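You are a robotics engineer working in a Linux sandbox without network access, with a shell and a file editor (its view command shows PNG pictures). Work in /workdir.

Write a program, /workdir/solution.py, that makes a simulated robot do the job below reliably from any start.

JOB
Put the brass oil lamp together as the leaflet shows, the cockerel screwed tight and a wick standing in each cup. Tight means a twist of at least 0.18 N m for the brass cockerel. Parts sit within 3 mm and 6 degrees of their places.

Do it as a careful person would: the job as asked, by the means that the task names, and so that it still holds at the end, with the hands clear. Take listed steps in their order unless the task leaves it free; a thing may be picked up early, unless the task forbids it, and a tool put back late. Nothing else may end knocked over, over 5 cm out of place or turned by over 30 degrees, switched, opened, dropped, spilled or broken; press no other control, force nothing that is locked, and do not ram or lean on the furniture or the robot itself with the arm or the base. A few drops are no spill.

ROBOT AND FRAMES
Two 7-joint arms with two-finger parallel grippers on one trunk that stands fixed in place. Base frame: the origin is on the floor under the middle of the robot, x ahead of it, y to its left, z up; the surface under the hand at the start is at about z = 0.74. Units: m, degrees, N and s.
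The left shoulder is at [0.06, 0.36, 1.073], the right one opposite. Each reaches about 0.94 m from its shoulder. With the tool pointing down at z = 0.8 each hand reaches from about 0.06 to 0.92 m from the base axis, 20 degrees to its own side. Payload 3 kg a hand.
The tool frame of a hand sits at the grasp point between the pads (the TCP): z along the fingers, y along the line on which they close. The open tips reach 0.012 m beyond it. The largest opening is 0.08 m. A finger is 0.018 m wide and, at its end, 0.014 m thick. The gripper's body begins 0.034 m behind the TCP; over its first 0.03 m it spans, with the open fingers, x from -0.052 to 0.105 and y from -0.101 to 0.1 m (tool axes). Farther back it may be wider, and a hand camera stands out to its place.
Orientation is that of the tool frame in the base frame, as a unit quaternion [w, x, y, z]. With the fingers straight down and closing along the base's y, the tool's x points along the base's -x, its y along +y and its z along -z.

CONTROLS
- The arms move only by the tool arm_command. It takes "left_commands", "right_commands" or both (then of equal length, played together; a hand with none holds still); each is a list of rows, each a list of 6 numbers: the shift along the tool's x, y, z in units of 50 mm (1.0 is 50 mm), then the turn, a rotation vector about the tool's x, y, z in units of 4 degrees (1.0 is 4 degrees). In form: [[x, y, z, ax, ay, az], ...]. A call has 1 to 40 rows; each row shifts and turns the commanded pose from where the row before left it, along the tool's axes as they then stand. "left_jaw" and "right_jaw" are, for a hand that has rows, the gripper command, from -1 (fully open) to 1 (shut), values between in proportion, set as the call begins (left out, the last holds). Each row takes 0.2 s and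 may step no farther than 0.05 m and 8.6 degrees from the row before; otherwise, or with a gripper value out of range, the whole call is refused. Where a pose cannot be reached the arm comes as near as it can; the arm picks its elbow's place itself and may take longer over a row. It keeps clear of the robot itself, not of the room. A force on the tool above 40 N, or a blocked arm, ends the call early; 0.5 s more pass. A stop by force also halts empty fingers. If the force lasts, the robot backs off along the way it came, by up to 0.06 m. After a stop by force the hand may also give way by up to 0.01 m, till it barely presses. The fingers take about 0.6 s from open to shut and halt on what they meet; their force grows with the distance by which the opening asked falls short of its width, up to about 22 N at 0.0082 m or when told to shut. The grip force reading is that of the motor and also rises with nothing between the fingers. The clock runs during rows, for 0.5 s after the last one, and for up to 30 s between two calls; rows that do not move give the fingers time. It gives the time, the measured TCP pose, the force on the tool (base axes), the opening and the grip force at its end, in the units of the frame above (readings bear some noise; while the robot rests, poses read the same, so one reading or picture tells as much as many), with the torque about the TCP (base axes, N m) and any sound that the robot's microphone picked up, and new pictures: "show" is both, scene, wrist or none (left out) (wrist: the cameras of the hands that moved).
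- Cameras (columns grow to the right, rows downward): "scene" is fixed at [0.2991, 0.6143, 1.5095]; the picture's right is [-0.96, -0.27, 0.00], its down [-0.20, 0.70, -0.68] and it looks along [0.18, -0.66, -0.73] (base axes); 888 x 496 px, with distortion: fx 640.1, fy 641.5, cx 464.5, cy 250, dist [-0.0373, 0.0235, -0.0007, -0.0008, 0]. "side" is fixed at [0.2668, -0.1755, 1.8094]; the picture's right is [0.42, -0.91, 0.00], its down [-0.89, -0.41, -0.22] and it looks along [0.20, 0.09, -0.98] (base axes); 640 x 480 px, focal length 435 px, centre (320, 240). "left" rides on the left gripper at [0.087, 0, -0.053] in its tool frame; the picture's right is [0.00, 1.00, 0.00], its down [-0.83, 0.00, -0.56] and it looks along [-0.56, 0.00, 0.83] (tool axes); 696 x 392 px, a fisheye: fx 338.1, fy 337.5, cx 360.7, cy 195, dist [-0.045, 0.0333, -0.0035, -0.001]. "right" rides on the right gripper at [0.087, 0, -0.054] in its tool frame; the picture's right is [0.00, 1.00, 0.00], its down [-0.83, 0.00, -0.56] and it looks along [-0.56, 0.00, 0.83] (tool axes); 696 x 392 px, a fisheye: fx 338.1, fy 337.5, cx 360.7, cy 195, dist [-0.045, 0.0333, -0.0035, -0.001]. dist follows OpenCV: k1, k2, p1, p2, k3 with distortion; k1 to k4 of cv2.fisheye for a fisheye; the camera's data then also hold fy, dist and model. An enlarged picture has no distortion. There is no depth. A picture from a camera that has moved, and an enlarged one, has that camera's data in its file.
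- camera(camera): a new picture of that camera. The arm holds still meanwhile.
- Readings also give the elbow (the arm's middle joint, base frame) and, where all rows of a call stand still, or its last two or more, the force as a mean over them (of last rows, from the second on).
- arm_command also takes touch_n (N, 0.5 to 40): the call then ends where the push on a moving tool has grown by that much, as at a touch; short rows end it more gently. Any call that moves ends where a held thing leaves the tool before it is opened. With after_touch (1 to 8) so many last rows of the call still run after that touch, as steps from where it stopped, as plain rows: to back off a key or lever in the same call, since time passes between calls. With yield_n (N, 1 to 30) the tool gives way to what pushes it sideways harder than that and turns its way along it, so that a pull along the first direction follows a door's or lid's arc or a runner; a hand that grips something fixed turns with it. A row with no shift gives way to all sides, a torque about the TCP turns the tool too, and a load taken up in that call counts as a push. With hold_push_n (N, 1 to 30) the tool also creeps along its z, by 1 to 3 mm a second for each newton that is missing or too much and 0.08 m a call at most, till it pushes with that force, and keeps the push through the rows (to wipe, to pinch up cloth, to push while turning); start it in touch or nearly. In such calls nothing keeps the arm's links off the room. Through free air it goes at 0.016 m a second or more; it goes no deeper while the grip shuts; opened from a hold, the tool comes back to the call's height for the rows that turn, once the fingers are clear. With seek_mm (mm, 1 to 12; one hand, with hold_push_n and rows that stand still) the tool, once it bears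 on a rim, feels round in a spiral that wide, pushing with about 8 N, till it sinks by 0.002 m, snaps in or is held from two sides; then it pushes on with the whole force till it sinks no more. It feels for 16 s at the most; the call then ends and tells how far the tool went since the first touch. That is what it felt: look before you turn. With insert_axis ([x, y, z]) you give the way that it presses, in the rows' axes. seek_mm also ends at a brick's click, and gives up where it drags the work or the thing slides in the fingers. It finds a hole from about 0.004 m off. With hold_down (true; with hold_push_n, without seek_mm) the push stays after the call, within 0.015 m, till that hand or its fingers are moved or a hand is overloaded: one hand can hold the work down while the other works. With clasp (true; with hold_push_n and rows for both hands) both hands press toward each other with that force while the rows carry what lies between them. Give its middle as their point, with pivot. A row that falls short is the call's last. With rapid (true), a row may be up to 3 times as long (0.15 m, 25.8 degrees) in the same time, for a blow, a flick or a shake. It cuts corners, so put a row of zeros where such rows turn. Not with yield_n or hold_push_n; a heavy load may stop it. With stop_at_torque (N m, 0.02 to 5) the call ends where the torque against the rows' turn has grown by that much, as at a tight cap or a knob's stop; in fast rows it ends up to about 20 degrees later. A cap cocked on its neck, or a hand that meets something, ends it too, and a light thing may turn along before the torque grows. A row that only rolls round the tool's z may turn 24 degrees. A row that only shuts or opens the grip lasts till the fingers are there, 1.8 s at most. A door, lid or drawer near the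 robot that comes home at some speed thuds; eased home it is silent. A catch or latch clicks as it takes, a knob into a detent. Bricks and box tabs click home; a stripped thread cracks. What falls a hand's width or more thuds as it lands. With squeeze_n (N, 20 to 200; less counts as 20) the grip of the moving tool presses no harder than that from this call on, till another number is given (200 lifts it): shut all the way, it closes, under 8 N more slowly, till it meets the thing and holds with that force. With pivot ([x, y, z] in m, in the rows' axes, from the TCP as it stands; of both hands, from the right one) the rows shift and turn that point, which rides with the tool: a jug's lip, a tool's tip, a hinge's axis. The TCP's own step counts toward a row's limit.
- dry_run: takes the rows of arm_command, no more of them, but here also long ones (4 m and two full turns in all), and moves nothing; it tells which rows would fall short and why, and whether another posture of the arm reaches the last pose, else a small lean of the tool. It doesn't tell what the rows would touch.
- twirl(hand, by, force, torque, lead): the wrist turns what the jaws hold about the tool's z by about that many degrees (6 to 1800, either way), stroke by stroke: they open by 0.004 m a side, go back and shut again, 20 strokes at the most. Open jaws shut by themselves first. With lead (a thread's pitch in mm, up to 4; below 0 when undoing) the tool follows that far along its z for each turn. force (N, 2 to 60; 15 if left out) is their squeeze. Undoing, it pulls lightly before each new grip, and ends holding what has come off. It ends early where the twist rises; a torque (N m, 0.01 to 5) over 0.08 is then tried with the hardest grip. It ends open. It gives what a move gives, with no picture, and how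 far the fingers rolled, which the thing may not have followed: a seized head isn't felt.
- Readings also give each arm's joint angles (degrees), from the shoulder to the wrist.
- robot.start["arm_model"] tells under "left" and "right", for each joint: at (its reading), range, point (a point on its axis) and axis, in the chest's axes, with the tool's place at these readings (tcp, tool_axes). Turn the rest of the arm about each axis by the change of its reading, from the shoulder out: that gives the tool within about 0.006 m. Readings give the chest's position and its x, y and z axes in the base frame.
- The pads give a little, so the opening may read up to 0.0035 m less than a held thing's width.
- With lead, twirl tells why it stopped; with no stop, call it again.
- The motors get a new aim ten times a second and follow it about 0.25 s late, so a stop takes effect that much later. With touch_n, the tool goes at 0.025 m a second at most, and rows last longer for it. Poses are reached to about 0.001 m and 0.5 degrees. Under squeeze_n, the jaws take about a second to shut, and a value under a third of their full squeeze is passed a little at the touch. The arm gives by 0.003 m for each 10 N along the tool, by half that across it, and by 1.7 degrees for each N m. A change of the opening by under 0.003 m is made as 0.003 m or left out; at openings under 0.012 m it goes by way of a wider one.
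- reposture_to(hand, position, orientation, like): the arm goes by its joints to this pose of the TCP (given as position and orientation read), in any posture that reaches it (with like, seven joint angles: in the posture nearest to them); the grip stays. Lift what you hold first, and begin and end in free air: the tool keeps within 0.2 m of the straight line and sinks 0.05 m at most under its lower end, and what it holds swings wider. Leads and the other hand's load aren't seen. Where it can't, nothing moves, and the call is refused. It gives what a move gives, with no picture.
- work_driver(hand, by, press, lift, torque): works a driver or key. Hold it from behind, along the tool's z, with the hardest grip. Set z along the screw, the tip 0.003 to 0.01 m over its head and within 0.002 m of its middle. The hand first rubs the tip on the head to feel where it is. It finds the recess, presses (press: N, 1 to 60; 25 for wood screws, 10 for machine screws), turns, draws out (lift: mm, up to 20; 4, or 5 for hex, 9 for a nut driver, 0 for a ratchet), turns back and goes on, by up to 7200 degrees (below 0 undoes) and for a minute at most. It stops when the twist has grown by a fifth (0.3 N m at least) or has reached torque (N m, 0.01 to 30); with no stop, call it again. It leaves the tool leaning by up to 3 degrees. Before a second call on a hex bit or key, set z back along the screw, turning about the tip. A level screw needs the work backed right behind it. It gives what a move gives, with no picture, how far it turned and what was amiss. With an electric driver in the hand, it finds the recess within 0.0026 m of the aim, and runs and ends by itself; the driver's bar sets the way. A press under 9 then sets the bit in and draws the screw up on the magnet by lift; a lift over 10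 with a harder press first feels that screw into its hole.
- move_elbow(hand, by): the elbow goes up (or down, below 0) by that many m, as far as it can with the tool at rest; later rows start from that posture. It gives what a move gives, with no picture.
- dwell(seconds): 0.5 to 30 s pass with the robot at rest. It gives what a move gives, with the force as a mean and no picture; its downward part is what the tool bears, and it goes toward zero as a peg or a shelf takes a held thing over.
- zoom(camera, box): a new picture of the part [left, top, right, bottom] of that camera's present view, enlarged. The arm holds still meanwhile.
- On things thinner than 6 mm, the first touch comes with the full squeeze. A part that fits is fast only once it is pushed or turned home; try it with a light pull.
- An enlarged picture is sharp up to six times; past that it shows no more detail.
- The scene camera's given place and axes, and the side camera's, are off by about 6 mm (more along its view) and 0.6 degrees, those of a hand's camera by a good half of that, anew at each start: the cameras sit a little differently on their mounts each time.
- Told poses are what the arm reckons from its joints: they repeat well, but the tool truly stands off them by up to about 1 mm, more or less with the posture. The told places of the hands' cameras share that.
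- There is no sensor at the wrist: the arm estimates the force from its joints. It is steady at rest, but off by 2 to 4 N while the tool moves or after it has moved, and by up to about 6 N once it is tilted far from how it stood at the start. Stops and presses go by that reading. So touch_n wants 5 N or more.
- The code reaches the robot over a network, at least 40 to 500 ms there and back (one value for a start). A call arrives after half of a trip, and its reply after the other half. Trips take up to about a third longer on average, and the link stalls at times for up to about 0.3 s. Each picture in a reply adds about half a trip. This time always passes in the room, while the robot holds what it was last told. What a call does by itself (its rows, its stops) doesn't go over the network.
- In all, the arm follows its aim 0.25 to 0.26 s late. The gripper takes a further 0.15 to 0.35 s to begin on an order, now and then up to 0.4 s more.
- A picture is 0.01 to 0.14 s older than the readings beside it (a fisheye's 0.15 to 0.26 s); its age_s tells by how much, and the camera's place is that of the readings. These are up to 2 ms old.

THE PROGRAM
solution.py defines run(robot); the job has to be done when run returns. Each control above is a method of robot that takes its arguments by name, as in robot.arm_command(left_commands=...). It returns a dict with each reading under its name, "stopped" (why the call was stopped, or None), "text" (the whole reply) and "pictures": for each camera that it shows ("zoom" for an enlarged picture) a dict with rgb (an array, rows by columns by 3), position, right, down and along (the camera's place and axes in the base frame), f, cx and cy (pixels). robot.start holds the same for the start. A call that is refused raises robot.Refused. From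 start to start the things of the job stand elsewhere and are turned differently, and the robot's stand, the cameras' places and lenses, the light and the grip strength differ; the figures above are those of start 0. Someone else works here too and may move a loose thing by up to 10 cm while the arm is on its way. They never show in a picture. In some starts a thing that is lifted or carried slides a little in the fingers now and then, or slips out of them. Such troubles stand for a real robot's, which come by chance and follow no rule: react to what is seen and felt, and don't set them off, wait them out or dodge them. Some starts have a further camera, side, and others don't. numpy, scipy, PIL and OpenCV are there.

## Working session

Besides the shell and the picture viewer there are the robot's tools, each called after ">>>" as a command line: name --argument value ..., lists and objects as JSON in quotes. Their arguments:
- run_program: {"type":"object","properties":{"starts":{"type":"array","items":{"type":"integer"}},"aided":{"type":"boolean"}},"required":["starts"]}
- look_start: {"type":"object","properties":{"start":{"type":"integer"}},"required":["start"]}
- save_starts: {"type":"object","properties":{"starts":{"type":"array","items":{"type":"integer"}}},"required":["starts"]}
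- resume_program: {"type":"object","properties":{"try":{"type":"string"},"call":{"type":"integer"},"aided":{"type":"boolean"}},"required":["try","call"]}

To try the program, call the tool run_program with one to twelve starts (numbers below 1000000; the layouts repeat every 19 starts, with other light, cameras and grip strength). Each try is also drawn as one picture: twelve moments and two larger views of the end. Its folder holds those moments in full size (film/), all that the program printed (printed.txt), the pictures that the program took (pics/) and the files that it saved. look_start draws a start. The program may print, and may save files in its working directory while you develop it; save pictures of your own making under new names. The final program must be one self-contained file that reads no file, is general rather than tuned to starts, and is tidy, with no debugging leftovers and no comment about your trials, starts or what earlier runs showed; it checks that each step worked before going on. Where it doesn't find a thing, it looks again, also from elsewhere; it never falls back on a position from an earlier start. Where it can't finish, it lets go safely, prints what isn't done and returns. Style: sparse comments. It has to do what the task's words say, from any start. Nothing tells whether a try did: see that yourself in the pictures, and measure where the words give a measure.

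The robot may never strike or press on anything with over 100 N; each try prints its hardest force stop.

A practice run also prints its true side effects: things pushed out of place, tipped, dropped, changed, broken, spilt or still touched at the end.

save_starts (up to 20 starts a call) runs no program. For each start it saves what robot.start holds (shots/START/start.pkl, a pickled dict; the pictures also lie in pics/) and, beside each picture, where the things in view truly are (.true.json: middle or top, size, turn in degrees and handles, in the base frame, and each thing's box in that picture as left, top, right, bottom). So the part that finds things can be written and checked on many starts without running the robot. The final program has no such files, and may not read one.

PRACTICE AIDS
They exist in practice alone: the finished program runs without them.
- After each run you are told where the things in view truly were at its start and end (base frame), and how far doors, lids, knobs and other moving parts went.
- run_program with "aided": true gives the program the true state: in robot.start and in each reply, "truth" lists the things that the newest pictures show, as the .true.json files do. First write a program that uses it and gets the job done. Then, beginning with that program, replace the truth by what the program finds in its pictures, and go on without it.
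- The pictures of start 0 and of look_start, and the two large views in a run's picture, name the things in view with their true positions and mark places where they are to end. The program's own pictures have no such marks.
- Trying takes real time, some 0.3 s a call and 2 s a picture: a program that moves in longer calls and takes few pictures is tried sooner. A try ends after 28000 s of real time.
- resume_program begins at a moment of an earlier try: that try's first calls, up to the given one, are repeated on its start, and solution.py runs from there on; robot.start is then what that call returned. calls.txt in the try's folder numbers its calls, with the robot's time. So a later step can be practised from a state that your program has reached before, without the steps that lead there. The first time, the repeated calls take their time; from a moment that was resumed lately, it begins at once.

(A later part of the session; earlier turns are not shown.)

```bash
cd /workdir; cat src/d_survey.py src/e_hand.py src/f_arms.py
```

```text
# ---------------------------------------------------------------- survey

COUNT = {"foot": 1, "bulbous stem": 1, "crown": 1, "ribbed stem": 1, "cockerel": 1, "cup": 5, "wick": 5}
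RADIUS = {"foot": 0.066, "bulbous stem": 0.022, "crown": 0.082, "ribbed stem": 0.0135, "cockerel": 0.024,
          "cup": 0.022, "wick": 0.009}
HEIGHT = {"foot": 0.182, "bulbous stem": 0.056, "crown": 0.022, "ribbed stem": 0.042, "cockerel": 0.068,
          "cup": 0.022, "wick": 0.034}
SYMMETRY = {"crown": 72, "cockerel": 180}
UPRIGHT = frame()


def corners_of(shape):
    return np.vstack([carry(pose, facet) for piece, pose in shape for facet in piece.facets])


def settled(kind, turned):
    """The part, turned like that, standing on the plane z = 0 with its middle over the origin."""
    lowest = corners_of(placed(SHAPES[kind], turned))[:, 2].min()
    return shifted(turned, (*(-turned[:2, 2] * HEIGHT[kind] / 2), -lowest))


# The ways in which a part can lie or lean after a fall, its top tipped toward x.
FALLEN = {kind: [settled(kind, frame(y=tip, z=spin)) for tip, spin in ways] for kind, ways in {
    "bulbous stem": [(105, 0), (75, 0), (180, 0)], "crown": [(180, 0)], "ribbed stem": [(90, 0)],
    "cockerel": [(102, 90), (102, -90), (79, 180), (90, 0), (169, 180)], "cup": [(180, 0), (44, 0), (18, 0)],
    "wick": [(108, 0), (90, 0), (135, 0), (50, 0)]}.items()}


@dataclass(eq=False)
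class Part:
    kind: str
    pose: np.ndarray
    rest: np.ndarray = field(default_factory=lambda: UPRIGHT)
    strength: float = 1.0

    @property
    def shape(self):
        return placed(SHAPES[self.kind], self.pose @ self.rest)

    @property
    def fallen(self):
        return lean(self.rest) > 1

    @property
    def lying(self):
        return 1 < lean(self.rest) < 179

    @property
    def radius(self):
        return max(RADIUS[self.kind], HEIGHT[self.kind] / 2 * self.lying)

    @property
    def headings(self):
        """The turns that it takes to tell the part's own."""
        if self.lying or self.kind == "cockerel":
            return range(-80, 100 if self.kind == "ribbed stem" else 280, 20)
        return range(0, 72, 6) if self.kind == "crown" else None


def lying_at(kind, pose, strength=1.0):
    base = frame((*carry(pose, HEIGHT[kind] / 2 * UP)[:2], TABLE), z=bearing(pose[:, 2]))
    return Part(kind, base, inv(base) @ pose, strength)


def disc(radius):
    return cv2.getStructuringElement(cv2.MORPH_ELLIPSE, (2 * radius + 1,) * 2)


def silhouette(view, shape, border=6):
    """The shape's mask in the picture and the pixel at which that mask begins."""
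    sizes = np.cumsum([len(facet) for piece, _ in shape for facet in piece.facets])
    pixels = np.clip(view.pixels(corners_of(shape)), -300, 1000)
    origin = np.floor(pixels.min(0)).astype(int) - border
    mask = np.zeros((pixels.max(0) - origin + border + 1).astype(int)[::-1], np.uint8)
    for facet in np.split(np.round((pixels - origin) * 8).astype(np.int32), sizes[:-1]):
        cv2.fillConvexPoly(mask, cv2.convexHull(facet), 1, shift=3)
    return mask, origin


def window(image, origin, size):
    shift = np.float32([[1, 0, -origin[0]], [0, 1, -origin[1]]])
    return cv2.warpAffine(image, shift, (int(size[0]), int(size[1])), flags=cv2.INTER_NEAREST)


def painted(view, shape):
    mask, origin = silhouette(view, shape)
    return window(mask, -origin, view.rgb.shape[1::-1])


class Overview:
    """A wide picture sorted into table wood, brass and white; `blind` is where known things stand in the way."""

    def __init__(self, view):
        self.view = view
        logs = np.log(cv2.GaussianBlur(view.rgb.astype(np.float32), (0, 0), 0.7) + 6)
        tones = np.dstack([logs[..., 1] - logs[..., 2], logs[..., 0] - logs[..., 1], logs[..., 1]])
        brown = (tones[..., 0] > 0.05) & (tones[..., 0] < 0.45) & (tones[..., 1] > 0.2) & (tones[..., 1] < 0.6)
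        yellow, red, bright = np.moveaxis(tones - np.median(tones[brown] if brown.any() else tones[0], 0), 2, 0)
        brass = ((yellow > 0.4) & (red > -0.45)) | ((yellow > -0.02) & (view.rgb[..., 0] > 240) & (red < 0))
        brass = cv2.morphologyEx(np.uint8(brass), cv2.MORPH_CLOSE, disc(1))
        self.brass = np.uint8(ndimage.binary_fill_holes(brass))
        self.white = np.uint8((bright > 0.42) & (red < -0.13) & (yellow < 0.05)) & ~self.brass
        yellow, red = (cv2.GaussianBlur(tone, (0, 0), 1.2) for tone in (yellow, red))
        self.wood = np.uint8((np.abs(yellow) < 0.3) & (red > -0.16) & (red < 0.3) & (bright < 0.6))
        self.blind = np.uint8(view.rgb.max(2) < 8)

    def ignore(self, shape):
        self.blind |= cv2.dilate(painted(self.view, shape), disc(4))
        for mask in (self.brass, self.white, self.wood):
            mask &= ~self.blind

    def bare_table(self):
        """Wood that joins up with the open table; the inside of a vessel's rim may have the same colour."""
        wood = cv2.erode(self.wood, disc(3))
        rims = cv2.dilate(1 - (self.wood | cv2.dilate(self.brass | self.blind, disc(3))), disc(2))
        for rim in cv2.findContours(rims, cv2.RETR_LIST, cv2.CHAIN_APPROX_SIMPLE)[0]:
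            if max(cv2.boundingRect(rim)[2:]) < 100:
                cv2.fillConvexPoly(wood, cv2.convexHull(rim), 0)
        _, labels, boxes, _ = cv2.connectedComponentsWithStats(wood, connectivity=4)
        return cv2.dilate(np.uint8((boxes[labels, 4] > 4000) & (labels > 0)), disc(2))

    def sees(self, point):
        pixel = self.view.pixels(point)
        return bool(self.view.shows(pixel, 15)) and not self.blind[int(pixel[1]), int(pixel[0])]

    def sightings(self, model):
        """Where the outline of a part that rests like the model matches a patch of its colour."""
        mask = self.white if model.kind == "wick" else self.brass
        shape = model.shape[:1] if model.kind == "foot" else model.shape
        _, _, boxes, middles = cv2.connectedComponentsWithStats(mask)
        found = []
        for box, middle in zip(boxes[1:], middles[1:]):
            spot = self.view.on_level(middle, TABLE + 0.015)[0]
            if box[4] < 25 or not 0.2 < spot[0] < 1.05 or abs(spot[1]) > 0.6:
                continue
            for heading in model.headings or [0]:
                pose = frame((*spot[:2], TABLE), z=heading)
                inside, origin = silhouette(self.view, placed(shape, pose))
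                if not 0.3 < box[4] / inside.sum() < (30 if model.fallen else 8):
                    break
                around = cv2.dilate(inside, disc(4)) - cv2.dilate(inside, disc(1))
                corner, size = box[:2] - 14, np.maximum(box[2:4] + 28, np.array(inside.shape[::-1]) + 14)
                filled, spilt, wood = (
                    cv2.matchTemplate(np.float32(window(image, corner, size)), np.float32(stencil / stencil.sum()),
                                      cv2.TM_CCORR) for image, stencil in ((mask, inside), (mask, around),
                                                                           (self.wood, around)))
                score = filled - spilt - np.maximum(0.5 - wood, 0) * 1.5
                for peak in np.argwhere((score == cv2.dilate(score, disc(5))) & (score > 0.4))[:8]:
                    at = self.view.on_level(self.view.pixels(spot) + corner + peak[::-1] - origin, spot[2])[0]
                    found.append(Part(model.kind, shifted(pose, at - spot), model.rest, float(score[tuple(peak)])))
        return strongest(found, lambda a, b: apart(a.pose, b.pose) < 0.015)


def strongest(parts, clash, counts=None):
    kept = []
    for part in sorted(parts, key=lambda p: -p.strength):
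        enough = counts is not None and sum(other.kind == part.kind for other in kept) >= counts.get(part.kind, 0)
        if not enough and not any(clash(part, other) for other in kept):
            kept.append(part)
    return kept


def agreed(overviews, kind, rest=UPRIGHT):
    """Sightings merged over the pictures, and weighed by how many of those that could show them do."""
    seen = [overview.sightings(Part(kind, frame(), rest)) for overview in overviews]
    found = []
    for part in itertools.chain(*seen):
        same = [next((p for p in sightings if apart(p.pose, part.pose) < 0.016), None) for sightings in seen]
        missed = sum(p is None and o.sees(part.pose[:3, 3] + 0.015 * UP) for p, o in zip(same, overviews))
        same = [p for p in same if p]
        scores = np.array([p.strength for p in same])
        pose = same[np.argmax(scores)].pose.copy()
        pose[:3, 3] = np.average([p.pose[:3, 3] for p in same], 0, (scores - 0.35) ** 3)
        found.append(Part(kind, pose, rest, np.sort([0.4, 0.4, *scores])[-3:].mean() - 0.015 * missed))
    return found


def overlap(a, b):
    return apart(a.pose, b.pose) < 0.8 * (RADIUS[a.kind] + RADIUS[b.kind])


class Surroundings:
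    """The table top, and what else stands there: whatever no picture shows to be empty space over bare table."""
    CELL, CORNER, SIZE = 0.005, np.array([0.1, -0.75, TABLE]), (210, 300)
    LEVELS = np.r_[0:0.15:0.01, 0.15:0.28:0.02]

    def __init__(self, overviews, parts):
        ground = np.insert(np.moveaxis(np.indices(self.SIZE), 0, 2), 2, 0, axis=2) * self.CELL + self.CORNER
        cells = ground + self.LEVELS[:, None, None, None] * UP
        bare, other = [], []
        for overview in overviews:
            pixels, table = overview.view.pixels(cells), overview.bare_table()
            bare.append(sample(table, pixels) > 0)
            other.append(sample(1 - (table | cv2.dilate(overview.brass, disc(3)) | overview.blind), pixels) > 0)
        empty = np.any(bare, 0)
        own = np.any([norm(ground - p.pose[:3, 3], axis=2) < p.radius + 0.012 for p in parts], 0)
        self.table = own | (np.sum(bare, 0)[0] >= np.maximum(np.sum(other, 0)[0], 1))
        front = np.percentile(self.table.argmax(0)[self.table.any(0)], 60)
        beyond = (np.arange(self.SIZE[0]) > front + 4)[:, None]
        solid = ~own & np.any(other, 0)[0] & np.logical_and.accumulate(~empty)
        hiding = 0
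        for overview, seen in zip(overviews, other):
            eye = overview.view.pose[:3, 3]
            behind = eye + (cells - eye) * ((TABLE - eye[2]) / np.minimum(cells[..., 2:] - eye[2], -0.01))
            hiding = hiding + (seen & (sample(np.uint8(self.table), self.cell_of(behind)[..., 1::-1]) > 0))
        raised = (hiding >= 2) & (np.sum(other, 0) >= 3) & ~empty & ~own & (self.LEVELS < 0.15)[:, None, None]
        solid, raised = (ndimage.binary_opening(v & beyond, np.ones((1, 3, 3))) for v in (solid, raised))
        solid |= ndimage.binary_dilation(raised, disc(2)[None]) & ~own
        self.heights = ndimage.grey_closing((solid * (self.LEVELS + 0.005)[:, None, None]).max(0), 5)
        # The tall things are leaflets, whose sheets lean back from their front edges.
        tall = ndimage.binary_dilation(self.heights > 0.19, iterations=10, mask=self.heights > 0.06)
        depth = ndimage.maximum_filter1d(np.cumsum(tall, 0), 15, axis=1) * self.CELL
        self.heights = np.where(tall, np.minimum(self.heights, 0.015 + depth / np.tan(np.radians(19))), self.heights)
        filled = self.heights[::2, ::2, None] > np.arange(0, 0.28, 2 * self.CELL)
        skin = filled & ~ndimage.binary_erosion(filled, np.ones((3, 3, 3)), border_value=1)
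        self.points = np.argwhere(skin) * 2 * self.CELL + self.CORNER + self.CELL * UP

    def cell_of(self, points):
        return (points - self.CORNER) / self.CELL

    def way_out(self, point):
        """The level direction away from what stands close by the point; zero in the open."""
        cells = np.argwhere(self.heights > 0) - self.cell_of(point)[:2]
        return unit(np.r_[-cells[norm(cells, axis=1) < 0.06 / self.CELL].sum(0), 0])

    def nooks(self):
        """Points of the table just in front of the leaflets."""
        bare = ndimage.binary_erosion(self.table, disc(2)) & (np.cumsum(self.heights > 0.15, 0) == 0)
        cells = [(np.flatnonzero(rows)[-1], col, 0) for col, rows in enumerate(bare.T) if col % 6 == 0 and rows.any()]
        return [point for point in np.array(cells) * self.CELL + self.CORNER if point[0] < 0.97]

    def table_share(self, point, radius):
        row, col = np.round(self.cell_of(point)[:2]).astype(int)
        half = int(radius / self.CELL) + 1
        patch = window(np.uint8(self.table), (col - half, row - half), (2 * half + 1,) * 2)
        return patch[disc(half) > 0].mean()


# ---------------------------------------------------------------- the hand and arm

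FLIP = frame(y=180)
SIDE = {"left": 1, "right": -1}
SHOULDER = {hand: np.array([0.06, 0.36 * side, 1.073]) for hand, side in SIDE.items()}
UPPER_ARM, FOREARM, WRIST_OFFSET, HAND_LENGTH = 0.327, 0.393, 0.088, 0.207
STRETCH = (0.20, 0.712)
ROLL_MIDDLE, ROLL_HALF = -45, 164

# Ranges of x, y and z in the tool's axes (mm); a finger's y counts from its pad.
FINGER_BLOCKS = [((-9, 9), (0, 14.5), (-6, 12)), ((-10, 10), (4, 20), (-15, -6)), ((-11, 11), (10, 27), (-34, -15))]
HAND_BLOCKS = [
    ((-21, 21), (-102, 102), (-46, -33)), ((-31, 31), (-102, 102), (-115, -46)), ((-53, -30), (-17, 17), (-82, -43)),
    ((26, 92), (-14, 14), (-99, -68)), ((83, 99), (-14, 14), (-85, -48)), ((73, 106), (-14, 14), (-80, -55)),
    ((95, 113), (-14, 14), (-76, -62)), ((-72, 46), (-70, 70), (-160, -115)), ((-48, 48), (-48, 48), (-260, -160))]


def tool_at(point, yaw, tilt=0.0):
    """Fingers down; the camera is on the side away from `yaw`, and a positive tilt raises it."""
    return frame(point, z=yaw, y=tilt) @ FLIP


def yaw_of(tool):
    return bearing(tool[:, 1]) - 90


def drawn_back(tool, distance):
    return shifted(tool, -distance * tool[:3, 2])


def fingers(gap):
    """The fingers as a shape that hides things from the hand's camera."""
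    one = [(Slab([(x[0], z[0]), (x[1], z[0]), (x[1], z[1]), (x[0], z[1])], y[1] - y[0]),
            frame((0, gap / 2 + sum(y) / 2000, 0))) for x, y, z in FINGER_BLOCKS]
    return one + placed(one, frame(z=180))


def off_hand(points, tool, gap, plenty):
    """How far the hand is from the nearest of the points, as a share of `plenty`."""
    blocks = np.array(HAND_BLOCKS + FINGER_BLOCKS) / 1000
    blocks[len(HAND_BLOCKS):, 1] += gap / 2
    x, y, z = carry(inv(tool), points).T
    local = np.array([x, np.abs(y), z])[:, (z < 0.012 + plenty) & (np.abs(y) < 0.102 + plenty) & (np.abs(x) < 0.14)]
    over = np.maximum(np.maximum(blocks[..., :1] - local, local - blocks[..., 1:]), 0)
    return np.sqrt((over ** 2).sum(1).min(initial=plenty ** 2)) / plenty


def lowest(tool):
    """The height of the hand's lowest corner while its fingers close level."""
    corners = [corner for block in HAND_BLOCKS + FINGER_BLOCKS for corner in itertools.product(*block)]
    return carry(tool, np.array(corners) / 1000)[:, 2].min()


def off_line(points, start, end):
    points, way = np.atleast_2d(points) - start, end - start
    return norm(points - np.clip(points @ way / (way @ way + 1e-12), 0, 1)[:, None] * way, axis=1)


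class Posture:
    """About how the arm stands with its tool at a pose and its elbow up."""

    def __init__(self, hand, tool):
        self.side, self.axis = SIDE[hand], tool[:3, 2]
        self.flange = tool[:3, 3] - HAND_LENGTH * self.axis
        self.elbow = SHOULDER[hand] + 0.1 * UP
        for _ in range(2):
            inward = self.elbow - self.flange
            self.inward = unit(inward - (inward @ self.axis) * self.axis)
            self.wrist = self.flange + WRIST_OFFSET * self.inward
            self.stretch = norm(self.wrist - SHOULDER[hand])
            line = (self.wrist - SHOULDER[hand]) / self.stretch
            along = min((self.stretch ** 2 + UPPER_ARM ** 2 - FOREARM ** 2) / (2 * self.stretch), UPPER_ARM)
            rise = 0.7 * np.sqrt(max(UPPER_ARM ** 2 - along ** 2, 0))
            self.elbow = SHOULDER[hand] + along * line + rise * unit(UP - line[2] * line)
        self.bend = bearing((self.elbow - self.wrist) @ np.c_[-self.axis, self.inward])
        roll = SIDE[hand] * bearing(self.inward @ tool[:3, :2])
        roll = ROLL_MIDDLE + wrap(roll - ROLL_MIDDLE)
        self.roll_spare = ROLL_HALF - abs(roll - ROLL_MIDDLE)
        self.outward = bearing(line)
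        about = self.outward + SIDE[hand] * roll
        self.yaw = about + wrap(yaw_of(tool) - about)

    def clearance(self, points):
        """How far the arm keeps from the points. At the wrist the forearm bulges toward the other arm."""
        across = self.side * np.cross(self.axis, self.inward)
        bulge, back = self.wrist - 0.095 * across, self.wrist + 0.045 * across
        links = (self.flange, self.wrist), (self.wrist, self.elbow), (back, bulge), (bulge, self.elbow)
        return min(off_line(points, *link).min(initial=1.0) for link in links) - 0.07


# ---------------------------------------------------------------- moving and looking

TRAVEL, LOOKOUT = 1.07, 1.045
PARKED = {hand: tool_at((0.33, 0.56 * side, 1.10), 0) for hand, side in SIDE.items()}
EASY_JOINTS = [0, 0, 0, 120, 0, 60, 0]
STILL = [0.0] * 6


class Setback(Exception):
    """A step did not go as planned."""


def overhead(hand, tool):
    """The tool at travelling height, drawn toward the shoulder as far as the arm needs."""
    high = shifted(tool, max(TRAVEL - tool[2, 3], 0) * UP)
    posture = Posture(hand, high)
    return shifted(high, 1.05 * min(STRETCH[1] - 0.03 - posture.stretch, 0) * toward(posture.outward))


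def leg(hand, start, end):
    """Poses a row apart from start to end, turning the way round that the wrist allows."""
    turn = Posture(hand, end).yaw - Posture(hand, start).yaw
    rest = Rotation.from_matrix((inv(start) @ frame(z=-turn) @ end)[:3, :3]).as_rotvec()
    way = end[:3, 3] - start[:3, 3]
    count = int(max(norm(way) / 0.045, np.hypot(turn, np.degrees(norm(rest))) / 7.8)) + 1
    poses = []
    for share in np.arange(1, count + 1) / count:
        poses.append(frame(z=turn * share) @ start @ twist([0, 0, 0, *(rest * share)]))
        poses[-1][:3, 3] = start[:3, 3] + way * share
    return poses


def route(hand, start, end):
    across = leg(hand, overhead(hand, start), overhead(hand, end))
    return [overhead(hand, pose) for pose in (start, *across[4:-2:5], end)] + [end]


def rows_through(poses):
    steps = [inv(a) @ b for a, b in zip(poses, poses[1:])]
    return [np.r_[step[:3, 3] / 0.05, Rotation.from_matrix(step[:3, :3]).as_rotvec(degrees=True) / 4].tolist()
            for step in steps]


class Arms:
    def __init__(self, robot):
        self.robot, self.now = robot, robot.start
        self.mount = {hand: np.zeros(6) for hand in HANDS}
        self.camera = {}
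        self.loads = {}  # by hand: the part that it carries, in the tool's frame

    def tool(self, hand):
        pose = frame(self.now[f"{hand}_position"])
        pose[:3, :3] = Rotation.from_quat(np.roll(self.now[f"{hand}_orientation"], -1)).as_matrix()
        return pose

    def gap(self, hand):
        return self.now[f"{hand}_finger_gap"]

    def torque(self, hand):
        return self.now[f"{hand}_moment"][2]

    def in_the_way(self, hand):
        """What of its own the hand's camera sees."""
        load = self.loads.get(hand)
        return placed(fingers(self.gap(hand)) + (load.shape if load else []), self.tool(hand))

    def play(self, rows, gap=None, **options):
        """Plays each hand's rows and lets the arms settle; False if something stopped them."""
        count = max(map(len, rows.values())) + 1
        if gap is not None:
            options.update({f"{hand}_jaw": float(np.clip(1 - gap / 0.04, -1, 1)) for hand in rows})
        for first in range(0, count, 40):
            self.now = self.robot.arm_command(**options, **{
                f"{hand}_commands": (own + [STILL] * count)[:count][first:first + 40] for hand, own in rows.items()})
            if self.now["stopped"]:
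                return False
        return True

    def rows(self, hand, stops):
        poses = [self.tool(hand)]
        for stop in stops:
            poses += leg(hand, poses[-1], stop)
        return rows_through(poses)

    def reach(self, hand, *stops, within=0.002, touch=7):
        """Goes slowly through the stops; False if it ends short of the last, at a touch or at the arm's limit."""
        untouched = self.play({hand: self.rows(hand, stops)}, touch_n=touch)
        return mismatch(self.tool(hand), stops[-1])[0] < (0.006 if untouched else within)

    def go(self, hand, *stops, **options):
        if not self.play({hand: self.rows(hand, stops)}, **options):
            raise Setback(self.now["stopped"])
        if not alike(self.tool(hand), stops[-1], 0.012, 4):
            raise Setback(f"the {hand} arm fell short")

    def go_both(self, ends):
        if not self.play({hand: self.rows(hand, route(hand, self.tool(hand), end)) for hand, end in ends.items()}):
            raise Setback(self.now["stopped"])

    def jaws(self, hand, gap):
        self.play({hand: []}, gap)

    def park(self, hand):
        if apart(self.tool(hand), PARKED[hand]) > 0.02:
            self.go(hand, *route(hand, self.tool(hand), PARKED[hand]))

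    def make_way(self, hand):
        self.park(HANDS[hand == "left"])

    def travel(self, hand, end, gap=None):
        self.make_way(hand)
        self.go(hand, *route(hand, self.tool(hand), end)[:-1], gap=gap)
        sideways = toward(Posture(hand, self.tool(hand)).outward + 90)
        if abs((self.now[f"{hand}_elbow"] - SHOULDER[hand]) @ sideways) > 0.06:
            self.now = self.robot.move_elbow(hand=hand, by=0.3)
        self.go(hand, end)

    def reaches(self, hand, stops):
        poses = [self.tool(hand), *route(hand, self.tool(hand), stops[0]), *stops[1:]]
        return "fall short" not in self.robot.dry_run(**{f"{hand}_commands": rows_through(poses)})["text"]

    def unwind(self, hand):
        """Gives an arm that has run into a joint's end an easy posture, high over the table."""
        x, y = self.tool(hand)[:2, 3]
        end = overhead(hand, tool_at((x, y, TRAVEL + 0.08), bearing(self.tool(hand)[:3, 3] - SHOULDER[hand])))
        self.now = self.robot.reposture_to(hand=hand, position=end[:3, 3].tolist(), like=EASY_JOINTS,
                                           orientation=np.roll(Rotation.from_matrix(end[:3, :3]).as_quat(), 1).tolist())

    def look(self, hand):
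        self.now = self.now | self.robot.camera(camera=hand)
        view = View(self.now["pictures"][hand], self.mount[hand])
        self.camera[hand] = view, inv(self.tool(hand)) @ view.told
        return view

    def eye(self, hand, tool):
        return tool @ self.camera[hand][1] @ twist(self.mount[hand])

    def zoom(self, hand, shape, margin):
        view, points = self.camera[hand][0], corners_of(shape)
        points = np.vstack([points + margin * toward(side) for side in range(0, 360, 90)])
        pixels = view.lens(carry(inv(self.eye(hand, self.tool(hand))), points))
        size = np.array(view.rgb.shape[1::-1])
        low, high = np.clip([pixels.min(0) - 6, pixels.max(0) + 6], 0, size)
        half = np.clip((high - low).max() / 2, 58, size[1] / 2 - 1)
        middle = np.clip((low + high) / 2, half, size - half)
        box = [int(v) for v in (*(middle - half), *(middle + half))]
        self.now = self.now | self.robot.zoom(camera=hand, box=box)
        return View(self.now["pictures"]["zoom"], self.mount[hand])

    def viewpoints(self, hand, point, tilts):
        """Poses high over the table from which the hand's camera faces the point, in the order of their roll."""
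        poses = {}
        for yaw, tilt in itertools.product(range(0, 360, 15), tilts):
            tool = tool_at(LOOKOUT * UP, yaw, tilt)
            way, eye = self.eye(hand, tool)[:3, 2:].T
            tool = shifted(tool, point - eye - way * (point - eye)[2] / way[2])
            posture = Posture(hand, tool)
            if posture.roll_spare > 20 and STRETCH[0] + 0.06 < posture.stretch < STRETCH[1] - 0.025:
                poses.setdefault(yaw, tool)
        return sorted(poses.values(), key=lambda tool: Posture(hand, tool).yaw)
```

```bash
cd /workdir; cat src/g_plan.py src/h_bench.py
```

```text
# ---------------------------------------------------------------- planning

STACK = {"foot": 0.0, "bulbous stem": 0.050, "crown": 0.106, "ribbed stem": 0.128, "cockerel": 0.170}
PLACES = [(kind, frame(height * UP)) for kind, height in STACK.items()] + [
    (kind, shifted(ring, height * UP)) for kind, height in (("cup", 0.105), ("wick", 0.116)) for ring in RINGS]
FOOT, CROWN, RIBS, COCKEREL = (list(STACK).index(kind) for kind in ("foot", "crown", "ribbed stem", "cockerel"))
ROD_TIP = TABLE + HEIGHT["foot"]
ROD_GRIP_FLOOR = ROD_TIP - 0.031

# Where along its axis a part is taken, and how wide it is there.
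HOLD = {"foot": (0.157, 0.008), "bulbous stem": (0.0545, 0.0265), "crown": (0.020, 0.0265),
        "ribbed stem": (0.033, 0.0265), "cockerel": (0.050, 0.008), "cup": (0.019, 0.0428), "wick": (0.0335, 0.005)}
FALLEN_HOLD = {"bulbous stem": (0.024, 0.043), "ribbed stem": (0.029, 0.0265), "cockerel": (0.012, 0.0295),
               "cup": (0.0185, 0.0428), "wick": (0.0128, 0.0165)}
EDGE_HOLD, WICK_BELLY_AND_STEM = (0.044, 0.008), (0.008, 0.028)
FALLEN_TILTS = [(50, 0), (-32, 180), (-26, 180), (38, 0), (0, 0), (0, 180), (24, 0), (24, 180), (44, 180)]
LEAST_EASE, FAIR_EASE = 0.1, 0.45
RIGHTS_ITSELF = 29
OVER_TABLE, OVER_ARMS = 0.0012, 0.008
ALL_ROUND = range(0, 360, 15)


def grips_on(kind, tilts):
    """Poses of the tool in the frame of a part that stands."""
    yaws = (0, 24, 48) if kind == "crown" else (0,)
    return [tool_at(HOLD[kind][0] * UP, yaw, tilt) for tilt in tilts for yaw in yaws]


# Cups and wicks go in with the hand leaning off the cockerel.
FITTING_GRIPS = {kind: grips_on(kind, [0]) for kind in STACK} | {
    "cup": grips_on("cup", (-18, -24, -29)), "wick": grips_on("wick", (-24, -18, -30))}


def hold_on(part):
    if part.kind == "cockerel" and abs(part.rest[2, 0]) > 0.85:
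        return EDGE_HOLD
    return (FALLEN_HOLD if part.fallen else HOLD).get(part.kind, HOLD[part.kind])


def opening_for(part):
    return hold_on(part)[1] + (0.022 if part.fallen or part.kind in ("foot", "cockerel") else 0.016)


def off_table(part, tools, opening):
    """Those of the tool's poses about a loose part that leave it free, raised as the table requires, as grips."""
    skin = skin_of(placed(SHAPES[part.kind], part.rest))
    tools = [shifted(tool, max(OVER_TABLE - lowest(tool), 0) * UP) for tool in tools]
    return [inv(part.rest) @ tool for tool in tools if off_hand(skin, tool, opening, 0.002) >= 1]


def any_grips(part):
    """All proper grips on a loose part. On a fallen one, those that lean farthest toward its top come first."""
    if not part.fallen and part.kind == "crown":
        return [shifted(tool, max(OVER_ARMS - lowest(tool), 0) * UP) for tool in grips_on("crown", (0, -14, -24, 30))]
    if not part.fallen:
        return grips_on(part.kind, [0, -18, 18, -28, 32, 44] + [54, 62] * (part.kind == "wick"))
    if part.kind not in FALLEN_HOLD:
        return []
    point = carry(part.rest, hold_on(part)[0] * UP)
    tools = [drawn_back(tool_at(point, yaw, tilt), 0.004) for tilt, yaw in FALLEN_TILTS]
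    return off_table(part, tools, opening_for(part))


def rough_grips(part, opening):
    """Grips from all sides that may turn the part, but are good for drawing it along."""
    heights = WICK_BELLY_AND_STEM if part.kind == "wick" and part.fallen else hold_on(part)[:1]
    points = [carry(part.rest, height * UP) * (1, 1, 0.3 if part.fallen else 1) for height in heights]
    tools = [tool_at(*pose) for pose in itertools.product(points, range(0, 360, 5), (0, 25, -20, -31, 46, 58))]
    return off_table(part, tools, opening)


def most_upright(kind, grip):
    """How a part in this grip rests when it is set as near upright as the table leaves room for the hand."""
    tips = sorted(np.radians(np.arange(-180, 180, 2)), key=abs)
    rests = (settled(kind, twist([0, 0, 0, *grip[:3, 1] * tip])) for tip in tips)
    return max(rests, key=lambda rest: min(lowest(rest @ grip), 2 * OVER_TABLE))


def bearer(place):
    return place - len(RINGS) if PLACES[place][0] == "wick" else CROWN


class Lamp:
    def __init__(self, pose):
        self.pose, self.fitted, self.off_centre = pose, {FOOT}, set()
        self.beak, self.thread_left, self.tight = 0.0, 0.0, False

    def at(self, pose):
        twin = copy.copy(self)
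        twin.pose = pose
        return twin

    def part(self, place):
        kind, own = PLACES[place]
        if place == COCKEREL:
            own = own @ frame(max(self.thread_left, 0) * UP, z=self.beak)
        return Part(kind, self.pose @ own)

    def shape(self, but=None):
        return [piece for place in self.fitted - {but} for piece in self.part(place).shape]

    def finished(self, but=()):
        """All that will stand there, with the cockerel facing every way."""
        parts = [self.part(place) for place in range(len(PLACES)) if place not in but]
        parts += [Part("cockerel", self.part(COCKEREL).pose @ frame(z=yaw)) for yaw in range(24, 360, 24)]
        return [piece for part in parts for piece in part.shape]

    def handle(self):
        """The part by which the lamp is carried, and the grips on it. Over the ribs too little of the rod is bare."""
        top = self.part(COCKEREL if COCKEREL in self.fitted else FOOT)
        return top, [] if top.kind == "foot" and RIBS in self.fitted else grips_on(top.kind, (0, 15, -15))

    def open_places(self):
        """The places of the leaflet's next step."""
        waiting = [place for place in range(len(PLACES)) if place not in self.fitted]
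        return [place for place in waiting if PLACES[place][0] == PLACES[waiting[0]][0]]


class Station:
    """Where a part is taken up or let go, the yaws that the tool may have against it there, and what stands near."""

    def __init__(self, part, room, things, yaws=None, sweep=0, place=None):
        self.part, self.sweep, self.place, self.opening = part, sweep, place, opening_for(part)
        self.yaws = yaws or range(0, 360, 360 if part.lying else SYMMETRY.get(part.kind, 15))
        at, things = part.pose[:3, 3], skin_of(things)
        self.skin, self.fixed = (points[(norm(points - at, axis=1) < 0.33) & (points[:, 2] > at[2] - 0.03)]
                                 for points in (thinned(things, 0.003), room.points))
        tall = np.vstack([things, room.points])
        self.tall = thinned(tall[(norm(tall - at, axis=1) < 0.5) & (tall[:, 2] > at[2] + 0.04)], 0.02)
        self.stances = {}

    def tool(self, grip, yaw):
        return self.part.pose @ frame(z=yaw) @ self.part.rest @ grip

    def eases(self, hand, tool):
        hover, _ = approach(tool)
        for pose in (tool, drawn_back(hover, -0.045), hover, (hover + overhead(hand, hover)) / 2):
            posture = Posture(hand, pose)
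            yield min(posture.roll_spare / 45, 0.65 + posture.bend / 40)
            yield min((STRETCH[1] - posture.stretch) / 0.03, (posture.stretch - STRETCH[0]) / 0.06)
            yield off_hand(self.skin, pose, self.opening, 0.015)
            yield off_hand(self.fixed, pose, self.opening, 0.025)
            yield posture.clearance(self.tall) / 0.03


def station_on(lamp, place, room):
    part = lamp.part(place)
    if part.kind not in STACK:
        things = lamp.finished(but=range(len(STACK) + place % len(RINGS), len(PLACES), len(RINGS)))
        return Station(part, room, things, range(135, 226, 15), place=place)
    part.pose[2, 3] = max(part.pose[2, 3], ROD_GRIP_FLOOR - HOLD[part.kind][0])
    if part.kind == "cockerel":
        return Station(part, room, [], ALL_ROUND, 180, place)
    return Station(part, room, [], place=place)


def approach(tool):
    """The poses from which the hand looks at a station, and from which it goes straight down to it."""
    above = shifted(tool, 0.015 * UP)
    return drawn_back(above, 0.085), above


@dataclass
class Way:
    ease: float
    hand: str
    source: Station
    take: np.ndarray
    goal: Station
    leave: np.ndarray


class Planner:
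    def __init__(self):
        self.room, self.barred = None, []

    def ease(self, hand, station, tool, floor=0.0):
        """The least reach and clearance on the way to the tool's pose; 1 is plenty, `floor` or less counts as 0."""
        if any(hand == other and alike(tool, pose, 0.012, 5) for other, pose in self.barred):
            return 0.0
        least = 1.0
        for value in station.eases(hand, tool):
            least = min(least, value)
            if least <= floor:
                return 0.0
        return least

    def stance(self, hand, station, grip):
        """The easiest pose of the tool at the station, with its ease."""
        key = hand, grip.tobytes()
        if key not in station.stances:
            best = 0.0, None
            if norm((station.part.pose[:3, 3] - SHOULDER[hand])[:2]) < 0.93:
                for yaw in sorted(station.yaws, key=lambda y: -Posture(hand, station.tool(grip, y)).roll_spare):
                    floor = max(best[0], LEAST_EASE)
                    ease = 1.0
                    for back in range(0, station.sweep + 1, 45):
                        ease = ease and min(ease, self.ease(hand, station, station.tool(grip, yaw - back), floor))
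                    if ease > best[0]:
                        best = ease, station.tool(grip, yaw)
                    if ease >= 1:
                        break
            station.stances[key] = best
        return station.stances[key]

    def access(self, station, grips):
        """For each hand, the ease of its best grip."""
        return [max((self.stance(hand, station, grip)[0] for grip in grips), default=0) for hand in HANDS]

    def way(self, source, goal, grips):
        ways = []
        for hand, (rank, grip) in itertools.product(HANDS, enumerate(grips)):
            first, take = self.stance(hand, source, grip)
            second, leave = self.stance(hand, goal, grip) if first else (0, None)
            if second:
                ease = (min(first, second) + 0.2 * max(first, second)) * 0.95 ** rank
                ways.append(Way(ease, hand, source, take, goal, leave))
        return max(ways, key=lambda way: way.ease, default=None)

    def best_way(self, sources, goals):
        """The easiest of the ways that together serve the most goals."""
        ways = [[self.way(source, goal, FITTING_GRIPS[goal.part.kind]) for goal in goals] for source in sources]
        worth = np.array([[1 + way.ease if way else 0 for way in row] for row in ways])
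        row, col = max(zip(*linear_sum_assignment(worth, maximize=True)), key=lambda pair: worth[pair])
        return ways[row][col]

    def lamp_at(self, lamp, point, wanted):
        """The lamp at the point, a crown yet to come turned for the best access; None without the wanted ease."""
        best = wanted, None
        for heading in [bearing(lamp.pose[:, 0])] if CROWN in lamp.fitted else range(0, 72, 12):
            site, eases = lamp.at(frame(point, z=heading)), []
            for place in sorted(range(COCKEREL, len(PLACES)), key=lambda p: -site.part(p).pose[0, 3]):
                eases.append(self.access(station_on(site, place, self.room), FITTING_GRIPS[PLACES[place][0]]))
                if max(eases[-1]) < wanted:
                    break
            else:
                worth = min(map(max, eases)) + 0.2 * np.mean([sum(both) for both in eases])
                best = max(best, (worth, site), key=lambda pair: pair[0])
        return best[1]

    def spots(self, radius, step):
        """Points of the table with that much room about them."""
        grid = [np.array([x, y, TABLE]) for x in np.arange(0.3, 0.8, step) for y in np.arange(-0.42, 0.43, step)]
        return [spot for spot in grid if self.room.table_share(spot, radius) > 0.97]

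    def clearance(self, start, end, height=0.0):
        """How far a stretch of line on the table keeps from what else stands there and is over that height."""
        points = self.room.points[self.room.points[:, 2] > TABLE + height]
        return off_line(points[:, :2], start[:2], end[:2]).min(initial=1.0)


# ---------------------------------------------------------------- what stands where

# Left hand's x, y, yaw and tilt; the right hand mirrors it.
SURVEY = [(0.42, 0.45, -45, 10), (0.38, 0.19, 0, 15), (0.60, 0.19, 0, 15), (0.70, 0.45, -80, 10)]
SEEN, CLEARLY_SEEN, PLAINLY_SEEN = 0.38, 0.45, 0.6
SURE_FROM_AFAR = {"cockerel": 0.7}
SURE_FROM_NEAR = {"wick": 0.68, "cup": 0.56}
ALLOWED_OFF = {"wick": 0.002, "cockerel": 0.008}
AS_IT_IS = range(0, 1, 8)


def standing(view, shape, pose, reach, screens=(), headings=None, depth_error=1e-5):
    """Fits an upright shape within `reach` of the pose, turned by about one of the headings (a range)."""
    step, turn = np.clip(reach / 10, 0.001, 0.0016), headings.step / 2 if headings else 0
    search = [span(reach, step)] * 2 + [span(1, 0.5) if turn else [0]]
    fits = [locate(view, shape, lambda x: shifted(pose, x[[0, 1, 3]]) @ frame(z=heading + turn * x[2]),
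                   (reach, reach, 1, depth_error), search, screens, 800 * step) for heading in headings or [0]]
    best, score = max(fits, key=lambda fit: fit[1])
    return shifted(best, (pose - best)[2, 3] * UP), score


def leaning(view, part, screens, roll=0):
    """Fits a lying part anew, free to tip and roll since it may lean on something."""
    half = HEIGHT[part.kind] / 2 * UP
    middle, attitude = carry(part.rest, half), frame() @ part.rest
    attitude[:3, 3] = 0

    def pose_of(x):
        return part.pose @ frame(middle + x[2:5], z=x[5], y=x[0]) @ attitude @ frame(-half, z=roll + x[1])

    rolls = span(32, 8) if part.kind == "cockerel" else [0]
    return lying_at(part.kind, *locate(view, SHAPES[part.kind], pose_of, (8, 10, 0.004, 0.004, 0.002, 5),
                                       [span(12, 4), rolls] + [span(0.004, 0.001)] * 2, screens))


def shows_sink(view, pose):
    match = Match(view, SINK, lambda _: inv(view.pose) @ pose @ frame(HEIGHT["ribbed stem"] * UP))
    return match.lay(None) and match.score(None) > SEEN


def any_way(view, part, reach, screens):
    """The best fit near the part; where it does not plainly rest as was thought, it may rest in any way."""
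    fits = []
    for rest in [part.rest] + [rest for rest in (UPRIGHT, *FALLEN[part.kind]) if rest is not part.rest]:
        fit = Part(part.kind, frame(), rest)
        fit.pose, fit.strength = standing(view, fit.shape, part.pose, reach, screens, fit.headings, 0.003)
        fits.append(fit)
        if fit.strength > (0.65 if fit.kind in STACK else 0.8):
            return fit
    free = [leaning(view, fit, screens) for fit in fits if fit.lying]
    if part.kind == "cockerel":
        best = max(free, key=lambda fit: fit.strength)
        free += [leaning(view, best, screens, roll) for roll in range(60, 360, 60)]
    return max(fits + free, key=lambda fit: fit.strength + 0.05 * (fit in fits) + 0.07 * (fit is fits[0]))


def spread_over(poses, count):
    return [poses[i] for i in np.unique(np.linspace(0, len(poses) - 1, count).round().astype(int))] if poses else []


class Bench:
    def __init__(self, arms):
        self.arms, self.lamp, self.loose = arms, Lamp(frame()), []
        self.planner = Planner()
        self.calibrated, self.doubted, self.surveys, self.mapped = set(), [], 0, False

    def survey(self):
        """Wide pictures of the table, from somewhat other places each time."""
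        arms, shots = self.arms, []
        dx, dy, turn = np.array([0.04, 0.03, 20]) * np.sin(np.array([2.4, 0.9, 4.1]) * self.surveys)
        self.surveys += 1
        for x, y, yaw, tilt in SURVEY:
            arms.go_both({hand: tool_at((x + dx, side * (y + abs(dy)), 1.1), side * (yaw + turn), tilt)
                          for hand, side in SIDE.items()})
            shots += [(arms.look(hand), arms.in_the_way(hand)) for hand in HANDS]
        return shots

    def take_stock(self):
        overviews = []
        for _ in range(2):
            shots = self.survey()
            fresh = [Overview(view) for view, _ in shots]
            self.find_lamp(fresh)
            for overview, (_, own) in zip(fresh, shots):
                overview.ignore(own)
                overview.ignore(self.lamp.shape())
            overviews += fresh
            self.find_loose(overviews)
            if not self.missing():
                break
        if self.mapped and "wick" in self.missing():
            # From afar a wick does not show against a leaflet's white.
            self.verify([Part("wick", frame(point), FALLEN["wick"][0], 1 - 0.2 * norm(point - self.lamp.pose[:3, 3]))
                         for point in self.planner.room.nooks()])
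        if not self.mapped:
            for overview, part in itertools.product(overviews, self.loose):
                overview.ignore(part.shape)
            self.planner.room = Surroundings(overviews, self.loose + [self.lamp.part(p) for p in self.lamp.fitted])
            self.mapped = not self.missing()

    def find_lamp(self, overviews):
        bases = agreed(overviews, "foot")
        if not bases:
            raise Setback("the foot is not in sight")
        self.lamp.pose[:3, 3] = max(bases, key=lambda base: base.strength).pose[:3, 3]
        if len(self.calibrated) == len(HANDS):
            self.sight_lamp()
        for hand in HANDS:
            if hand not in self.calibrated:
                self.calibrate(hand)

    def wanted(self):
        """How many of each kind should lie about."""
        used = [PLACES[place][0] for place in self.lamp.fitted]
        return {kind: count - used.count(kind) for kind, count in COUNT.items() if count > used.count(kind)}

    def missing(self):
        found = [part.kind for part in self.loose]
        return [kind for kind, count in self.wanted().items() if found.count(kind) < count]

    def find_loose(self, overviews):
        """Books what plainly stands about. The rest may be hard to see, on the lamp after all, or fallen."""
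        known = self.loose
        upright = [part for kind in self.wanted() for part in agreed(overviews, kind)]
        for part, old in itertools.product(upright, known):
            part.strength += 0.18 * (part.kind == old.kind and not old.fallen and apart(part.pose, old.pose) < 0.008)
        sure = [part for part in upright if part.strength > SURE_FROM_AFAR.get(part.kind, 0.78)]
        self.loose = strongest(sure, overlap, self.wanted())
        self.verify([part for part in upright if part.strength > 0.62] + known)
        self.recount()
        for overview, part in itertools.product(overviews, self.loose):
            overview.ignore(part.shape)
        self.verify([part for kind in self.missing() for rest in (UPRIGHT, *FALLEN[kind])
                     for part in agreed(overviews, kind, rest)])

    def verify(self, candidates):
        """Looks closely at the likeliest candidates; those on what was bare table come first."""
        def new(part):
            return part.kind in self.missing() and not any(
                apart(part.pose, other.pose) < 0.012 if part.lying else overlap(part, other) for other in self.loose)

        def same(a, b):
            return a.kind == b.kind and overlap(a, b)

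        for part in candidates:
            part.strength -= 0.1 * sum(same(part, other) for other in self.doubted)
            if self.mapped:
                part.strength -= 0.6 * (1 - self.planner.room.table_share(part.pose[:3, 3], 0.008))
        for part in itertools.islice(filter(new, strongest([p for p in candidates if p.strength > 0.35], same)), 6):
            looks = itertools.islice(self.tour(part.pose[:3, 3] + 0.01 * UP, (5, 20, -10)), 3)
            seen = next(filter(None, (self.close_look(hand, part, 0.02) for hand in looks)), None)
            if seen and new(seen):
                self.loose.append(seen)
            else:
                self.doubted.append(part)

    def recount(self):
        """Looks at the open places from two sides while parts for them are missing."""
        lamp, looks = self.lamp, self.tour(self.lamp.pose[:3, 3] + 0.12 * UP, (20, 10, -10))
        for _ in range(2):
            places = [place for place in lamp.open_places() if PLACES[place][0] in self.missing()]
            if places and (hand := next(looks, None)):
                for place in places:
                    self.judge(place, self.examine(hand, place))

    def calibrate(self, hand):
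        """Finds how the hand's camera sits on its mount, from the foot seen from all round."""
        arms, foot = self.arms, self.lamp.part(FOOT)
        shape, views, offsets = SHAPES["foot"], [], []
        for pose in spread_over(arms.viewpoints(hand, foot.pose[:3, 3] + 0.09 * UP, (10, -10, 25, 40)), 4):
            arms.travel(hand, pose)
            view = arms.zoom(hand, foot.shape, 0.02)
            seen, score = locate(view, shape, lambda x: shifted(foot.pose, x), (0.02, 0.02, 0.01),
                                 [span(0.018, 0.002)] * 2 + [span(0.006, 0.003)], blur_mm=1.5)
            if score > CLEARLY_SEEN:
                views.append(view)
                offsets.append((seen - foot.pose)[:3, 3])
        if len(views) < 3:
            raise Setback("the foot is not where it was seen")
        rows = np.vstack([np.c_[np.eye(3)[:, :2], -view.told[:3, :3]] for view in views])
        first = np.linalg.solve(rows.T @ rows + np.diag([0, 0, 0.01, 0.01, 0.01]), rows.T @ np.concatenate(offsets))
        misses = np.concatenate(offsets) - rows @ first

        def placing(told, index):
            """x holds the foot's shift, the mount, and how far the arm stood off its told pose at each view."""
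            return lambda x: inv(told @ twist(x[2:8])) @ shifted(foot.pose, (*x[:2], 0) + x[8 + 3 * index:][:3])

        x, _ = refine([Match(view, shape, placing(view.told, index)) for index, view in enumerate(views)],
                      [*first, 0, 0, 0, *misses], [0.02] * 2 + [0.005] * 3 + [0.008] * 3 + [0.0006] * len(misses),
                      (1.5, 1, 1, 0.7, 0.5, 0.4, 0.4, 0.4, 0.4))
        if np.abs(x[8:]).max() > 0.003:
            raise Setback("the foot has moved")
        self.lamp.pose[:2, 3] += x[:2]
        arms.mount[hand][:] = x[2:8]
        self.calibrated.add(hand)

    def tour(self, point, tilts):
        """Brings one hand after another to places from which it sees the point."""
        for hand in sorted(HANDS, key=lambda h: norm(point - SHOULDER[h])):
            poses = spread_over(self.arms.viewpoints(hand, point, tilts), 5)
            for pose in sorted(poses, key=lambda p: mismatch(p, self.arms.tool(hand))[1])[:3]:
                self.arms.travel(hand, pose)
                yield hand

    def fit_lamp(self, hand, reach, headings):
        lamp = self.lamp
        view = self.arms.zoom(hand, lamp.shape(), reach)
        pose, score = standing(view, placed(lamp.shape(), inv(lamp.pose)), lamp.pose, reach,
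                               self.arms.in_the_way(hand), headings if CROWN in lamp.fitted else None)
        if score > SEEN:
            lamp.pose = pose
        return score > SEEN

    def sight_lamp(self):
        for hand in self.tour(self.lamp.pose[:3, 3] + 0.1 * UP, (10, -10, 25)):
            if self.fit_lamp(hand, 0.016, range(-36, 36, 12)):
                return
        raise Setback("the lamp is not where it was seen")

    def around(self, hand, part):
        """What may hide some of a loose part from the hand's camera."""
        others = [piece for other in self.loose if other is not part for piece in other.shape]
        return others + self.arms.in_the_way(hand) + self.lamp.shape(but=FOOT if part.kind == "foot" else None)

    def close_look(self, hand, part, reach):
        """The loose part as the hand's camera shows it, or None."""
        view = self.arms.zoom(hand, part.shape, reach + 0.002)
        seen = any_way(view, part, reach, self.around(hand, part))
        if seen.kind == "ribbed stem" and not seen.lying:
            seen.rest = settled(seen.kind, FLIP) if shows_sink(view, seen.pose) else UPRIGHT
        return seen if seen.strength > SURE_FROM_NEAR.get(part.kind, SEEN) else None

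    def sight_loose(self, hand, part):
        seen = self.close_look(hand, part, 0.012)
        if seen is None:
            self.doubted.append(part)
            raise Setback(f"the {part.kind} is not where it was seen")
        return seen

    def still_there(self, hand, part):
        view = self.arms.zoom(hand, part.shape, 0.005)
        _, score = locate(view, placed(SHAPES[part.kind], part.rest), lambda x: shifted(part.pose, x), [0.002] * 3,
                          [span(0.002, 0.001)] * 3, self.around(hand, part))
        return score > SEEN

    def seat(self, hand, goal):
        """Where the origin of a part belongs at the station, by a close look at what is to bear it."""
        lamp = self.lamp
        if goal.part.kind in STACK:
            found = self.fit_lamp(hand, 0.005, AS_IT_IS)
        else:
            found = self.fit_bearer(hand, self.zoom_place(hand, goal.place), goal.place)
        if not found:
            raise Setback(f"the place for the {goal.part.kind} is not as it was seen")
        return np.array([*lamp.part(goal.place).pose[:2, 3], goal.part.pose[2, 3]])

    def zoom_place(self, hand, place):
        part = self.lamp.part(place)
        cup = self.lamp.part(bearer(place)).shape if part.kind == "wick" else []
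        return self.arms.zoom(hand, part.shape + cup, 0.007)

    def fit_bearer(self, hand, view, place):
        """Shifts the lamp's pose so that the ring or cup under the place lies as the picture shows it."""
        lamp, under = self.lamp, self.lamp.part(bearer(place))
        screens = lamp.shape(but=bearer(place)) + self.arms.in_the_way(hand)
        pose, score = standing(view, SHAPES[under.kind], under.pose, 0.006, screens)
        if score > CLEARLY_SEEN:
            lamp.pose = shifted(lamp.pose, (pose - under.pose)[:3, 3])
        return score > CLEARLY_SEEN

    def examine(self, hand, place):
        """The part at its place as the hand's camera shows it, or None."""
        view, kind = self.zoom_place(hand, place), PLACES[place][0]
        if kind == "wick" and not self.fit_bearer(hand, view, place):
            return None
        screens = self.lamp.shape(but=place) + self.arms.in_the_way(hand)
        headings = {CROWN: range(-36, 36, 12), COCKEREL: range(0, 360, 20)}.get(place)
        reach = 0.012 if kind == "wick" else 0.008
        pose, score = standing(view, SHAPES[kind], self.lamp.part(place).pose, reach, screens, headings)
        return Part(kind, pose) if score > (SEEN if kind in STACK else PLAINLY_SEEN) else None

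    def judge(self, place, seen):
        """Books the place as filled or not. A wick off the middle of its cup fills it, but is to be set right."""
        lamp = self.lamp
        lamp.fitted.discard(place)
        lamp.off_centre.discard(place)
        if seen is None:
            return False
        if apart(seen.pose, lamp.part(place).pose) > ALLOWED_OFF.get(seen.kind, 0.004):
            if seen.kind != "wick":
                return False
            lamp.off_centre.add(place)
        lamp.fitted.add(place)
        if place == CROWN:
            lamp.pose = shifted(seen.pose, -STACK["crown"] * UP)
        if place == COCKEREL:
            lamp.beak = bearing((inv(lamp.pose) @ seen.pose)[:, 0])
        return True

    def confirm(self, hand, place):
        """Checks a place, from elsewhere too if need be."""
        looks = itertools.chain([hand], self.tour(self.lamp.part(place).pose[:3, 3] + 0.02 * UP, (25, 10, -10)))
        if not self.judge(place, next(filter(None, (self.examine(hand, place) for hand in looks)), None)):
            raise Setback(f"the {PLACES[place][0]} is not in its place")
```

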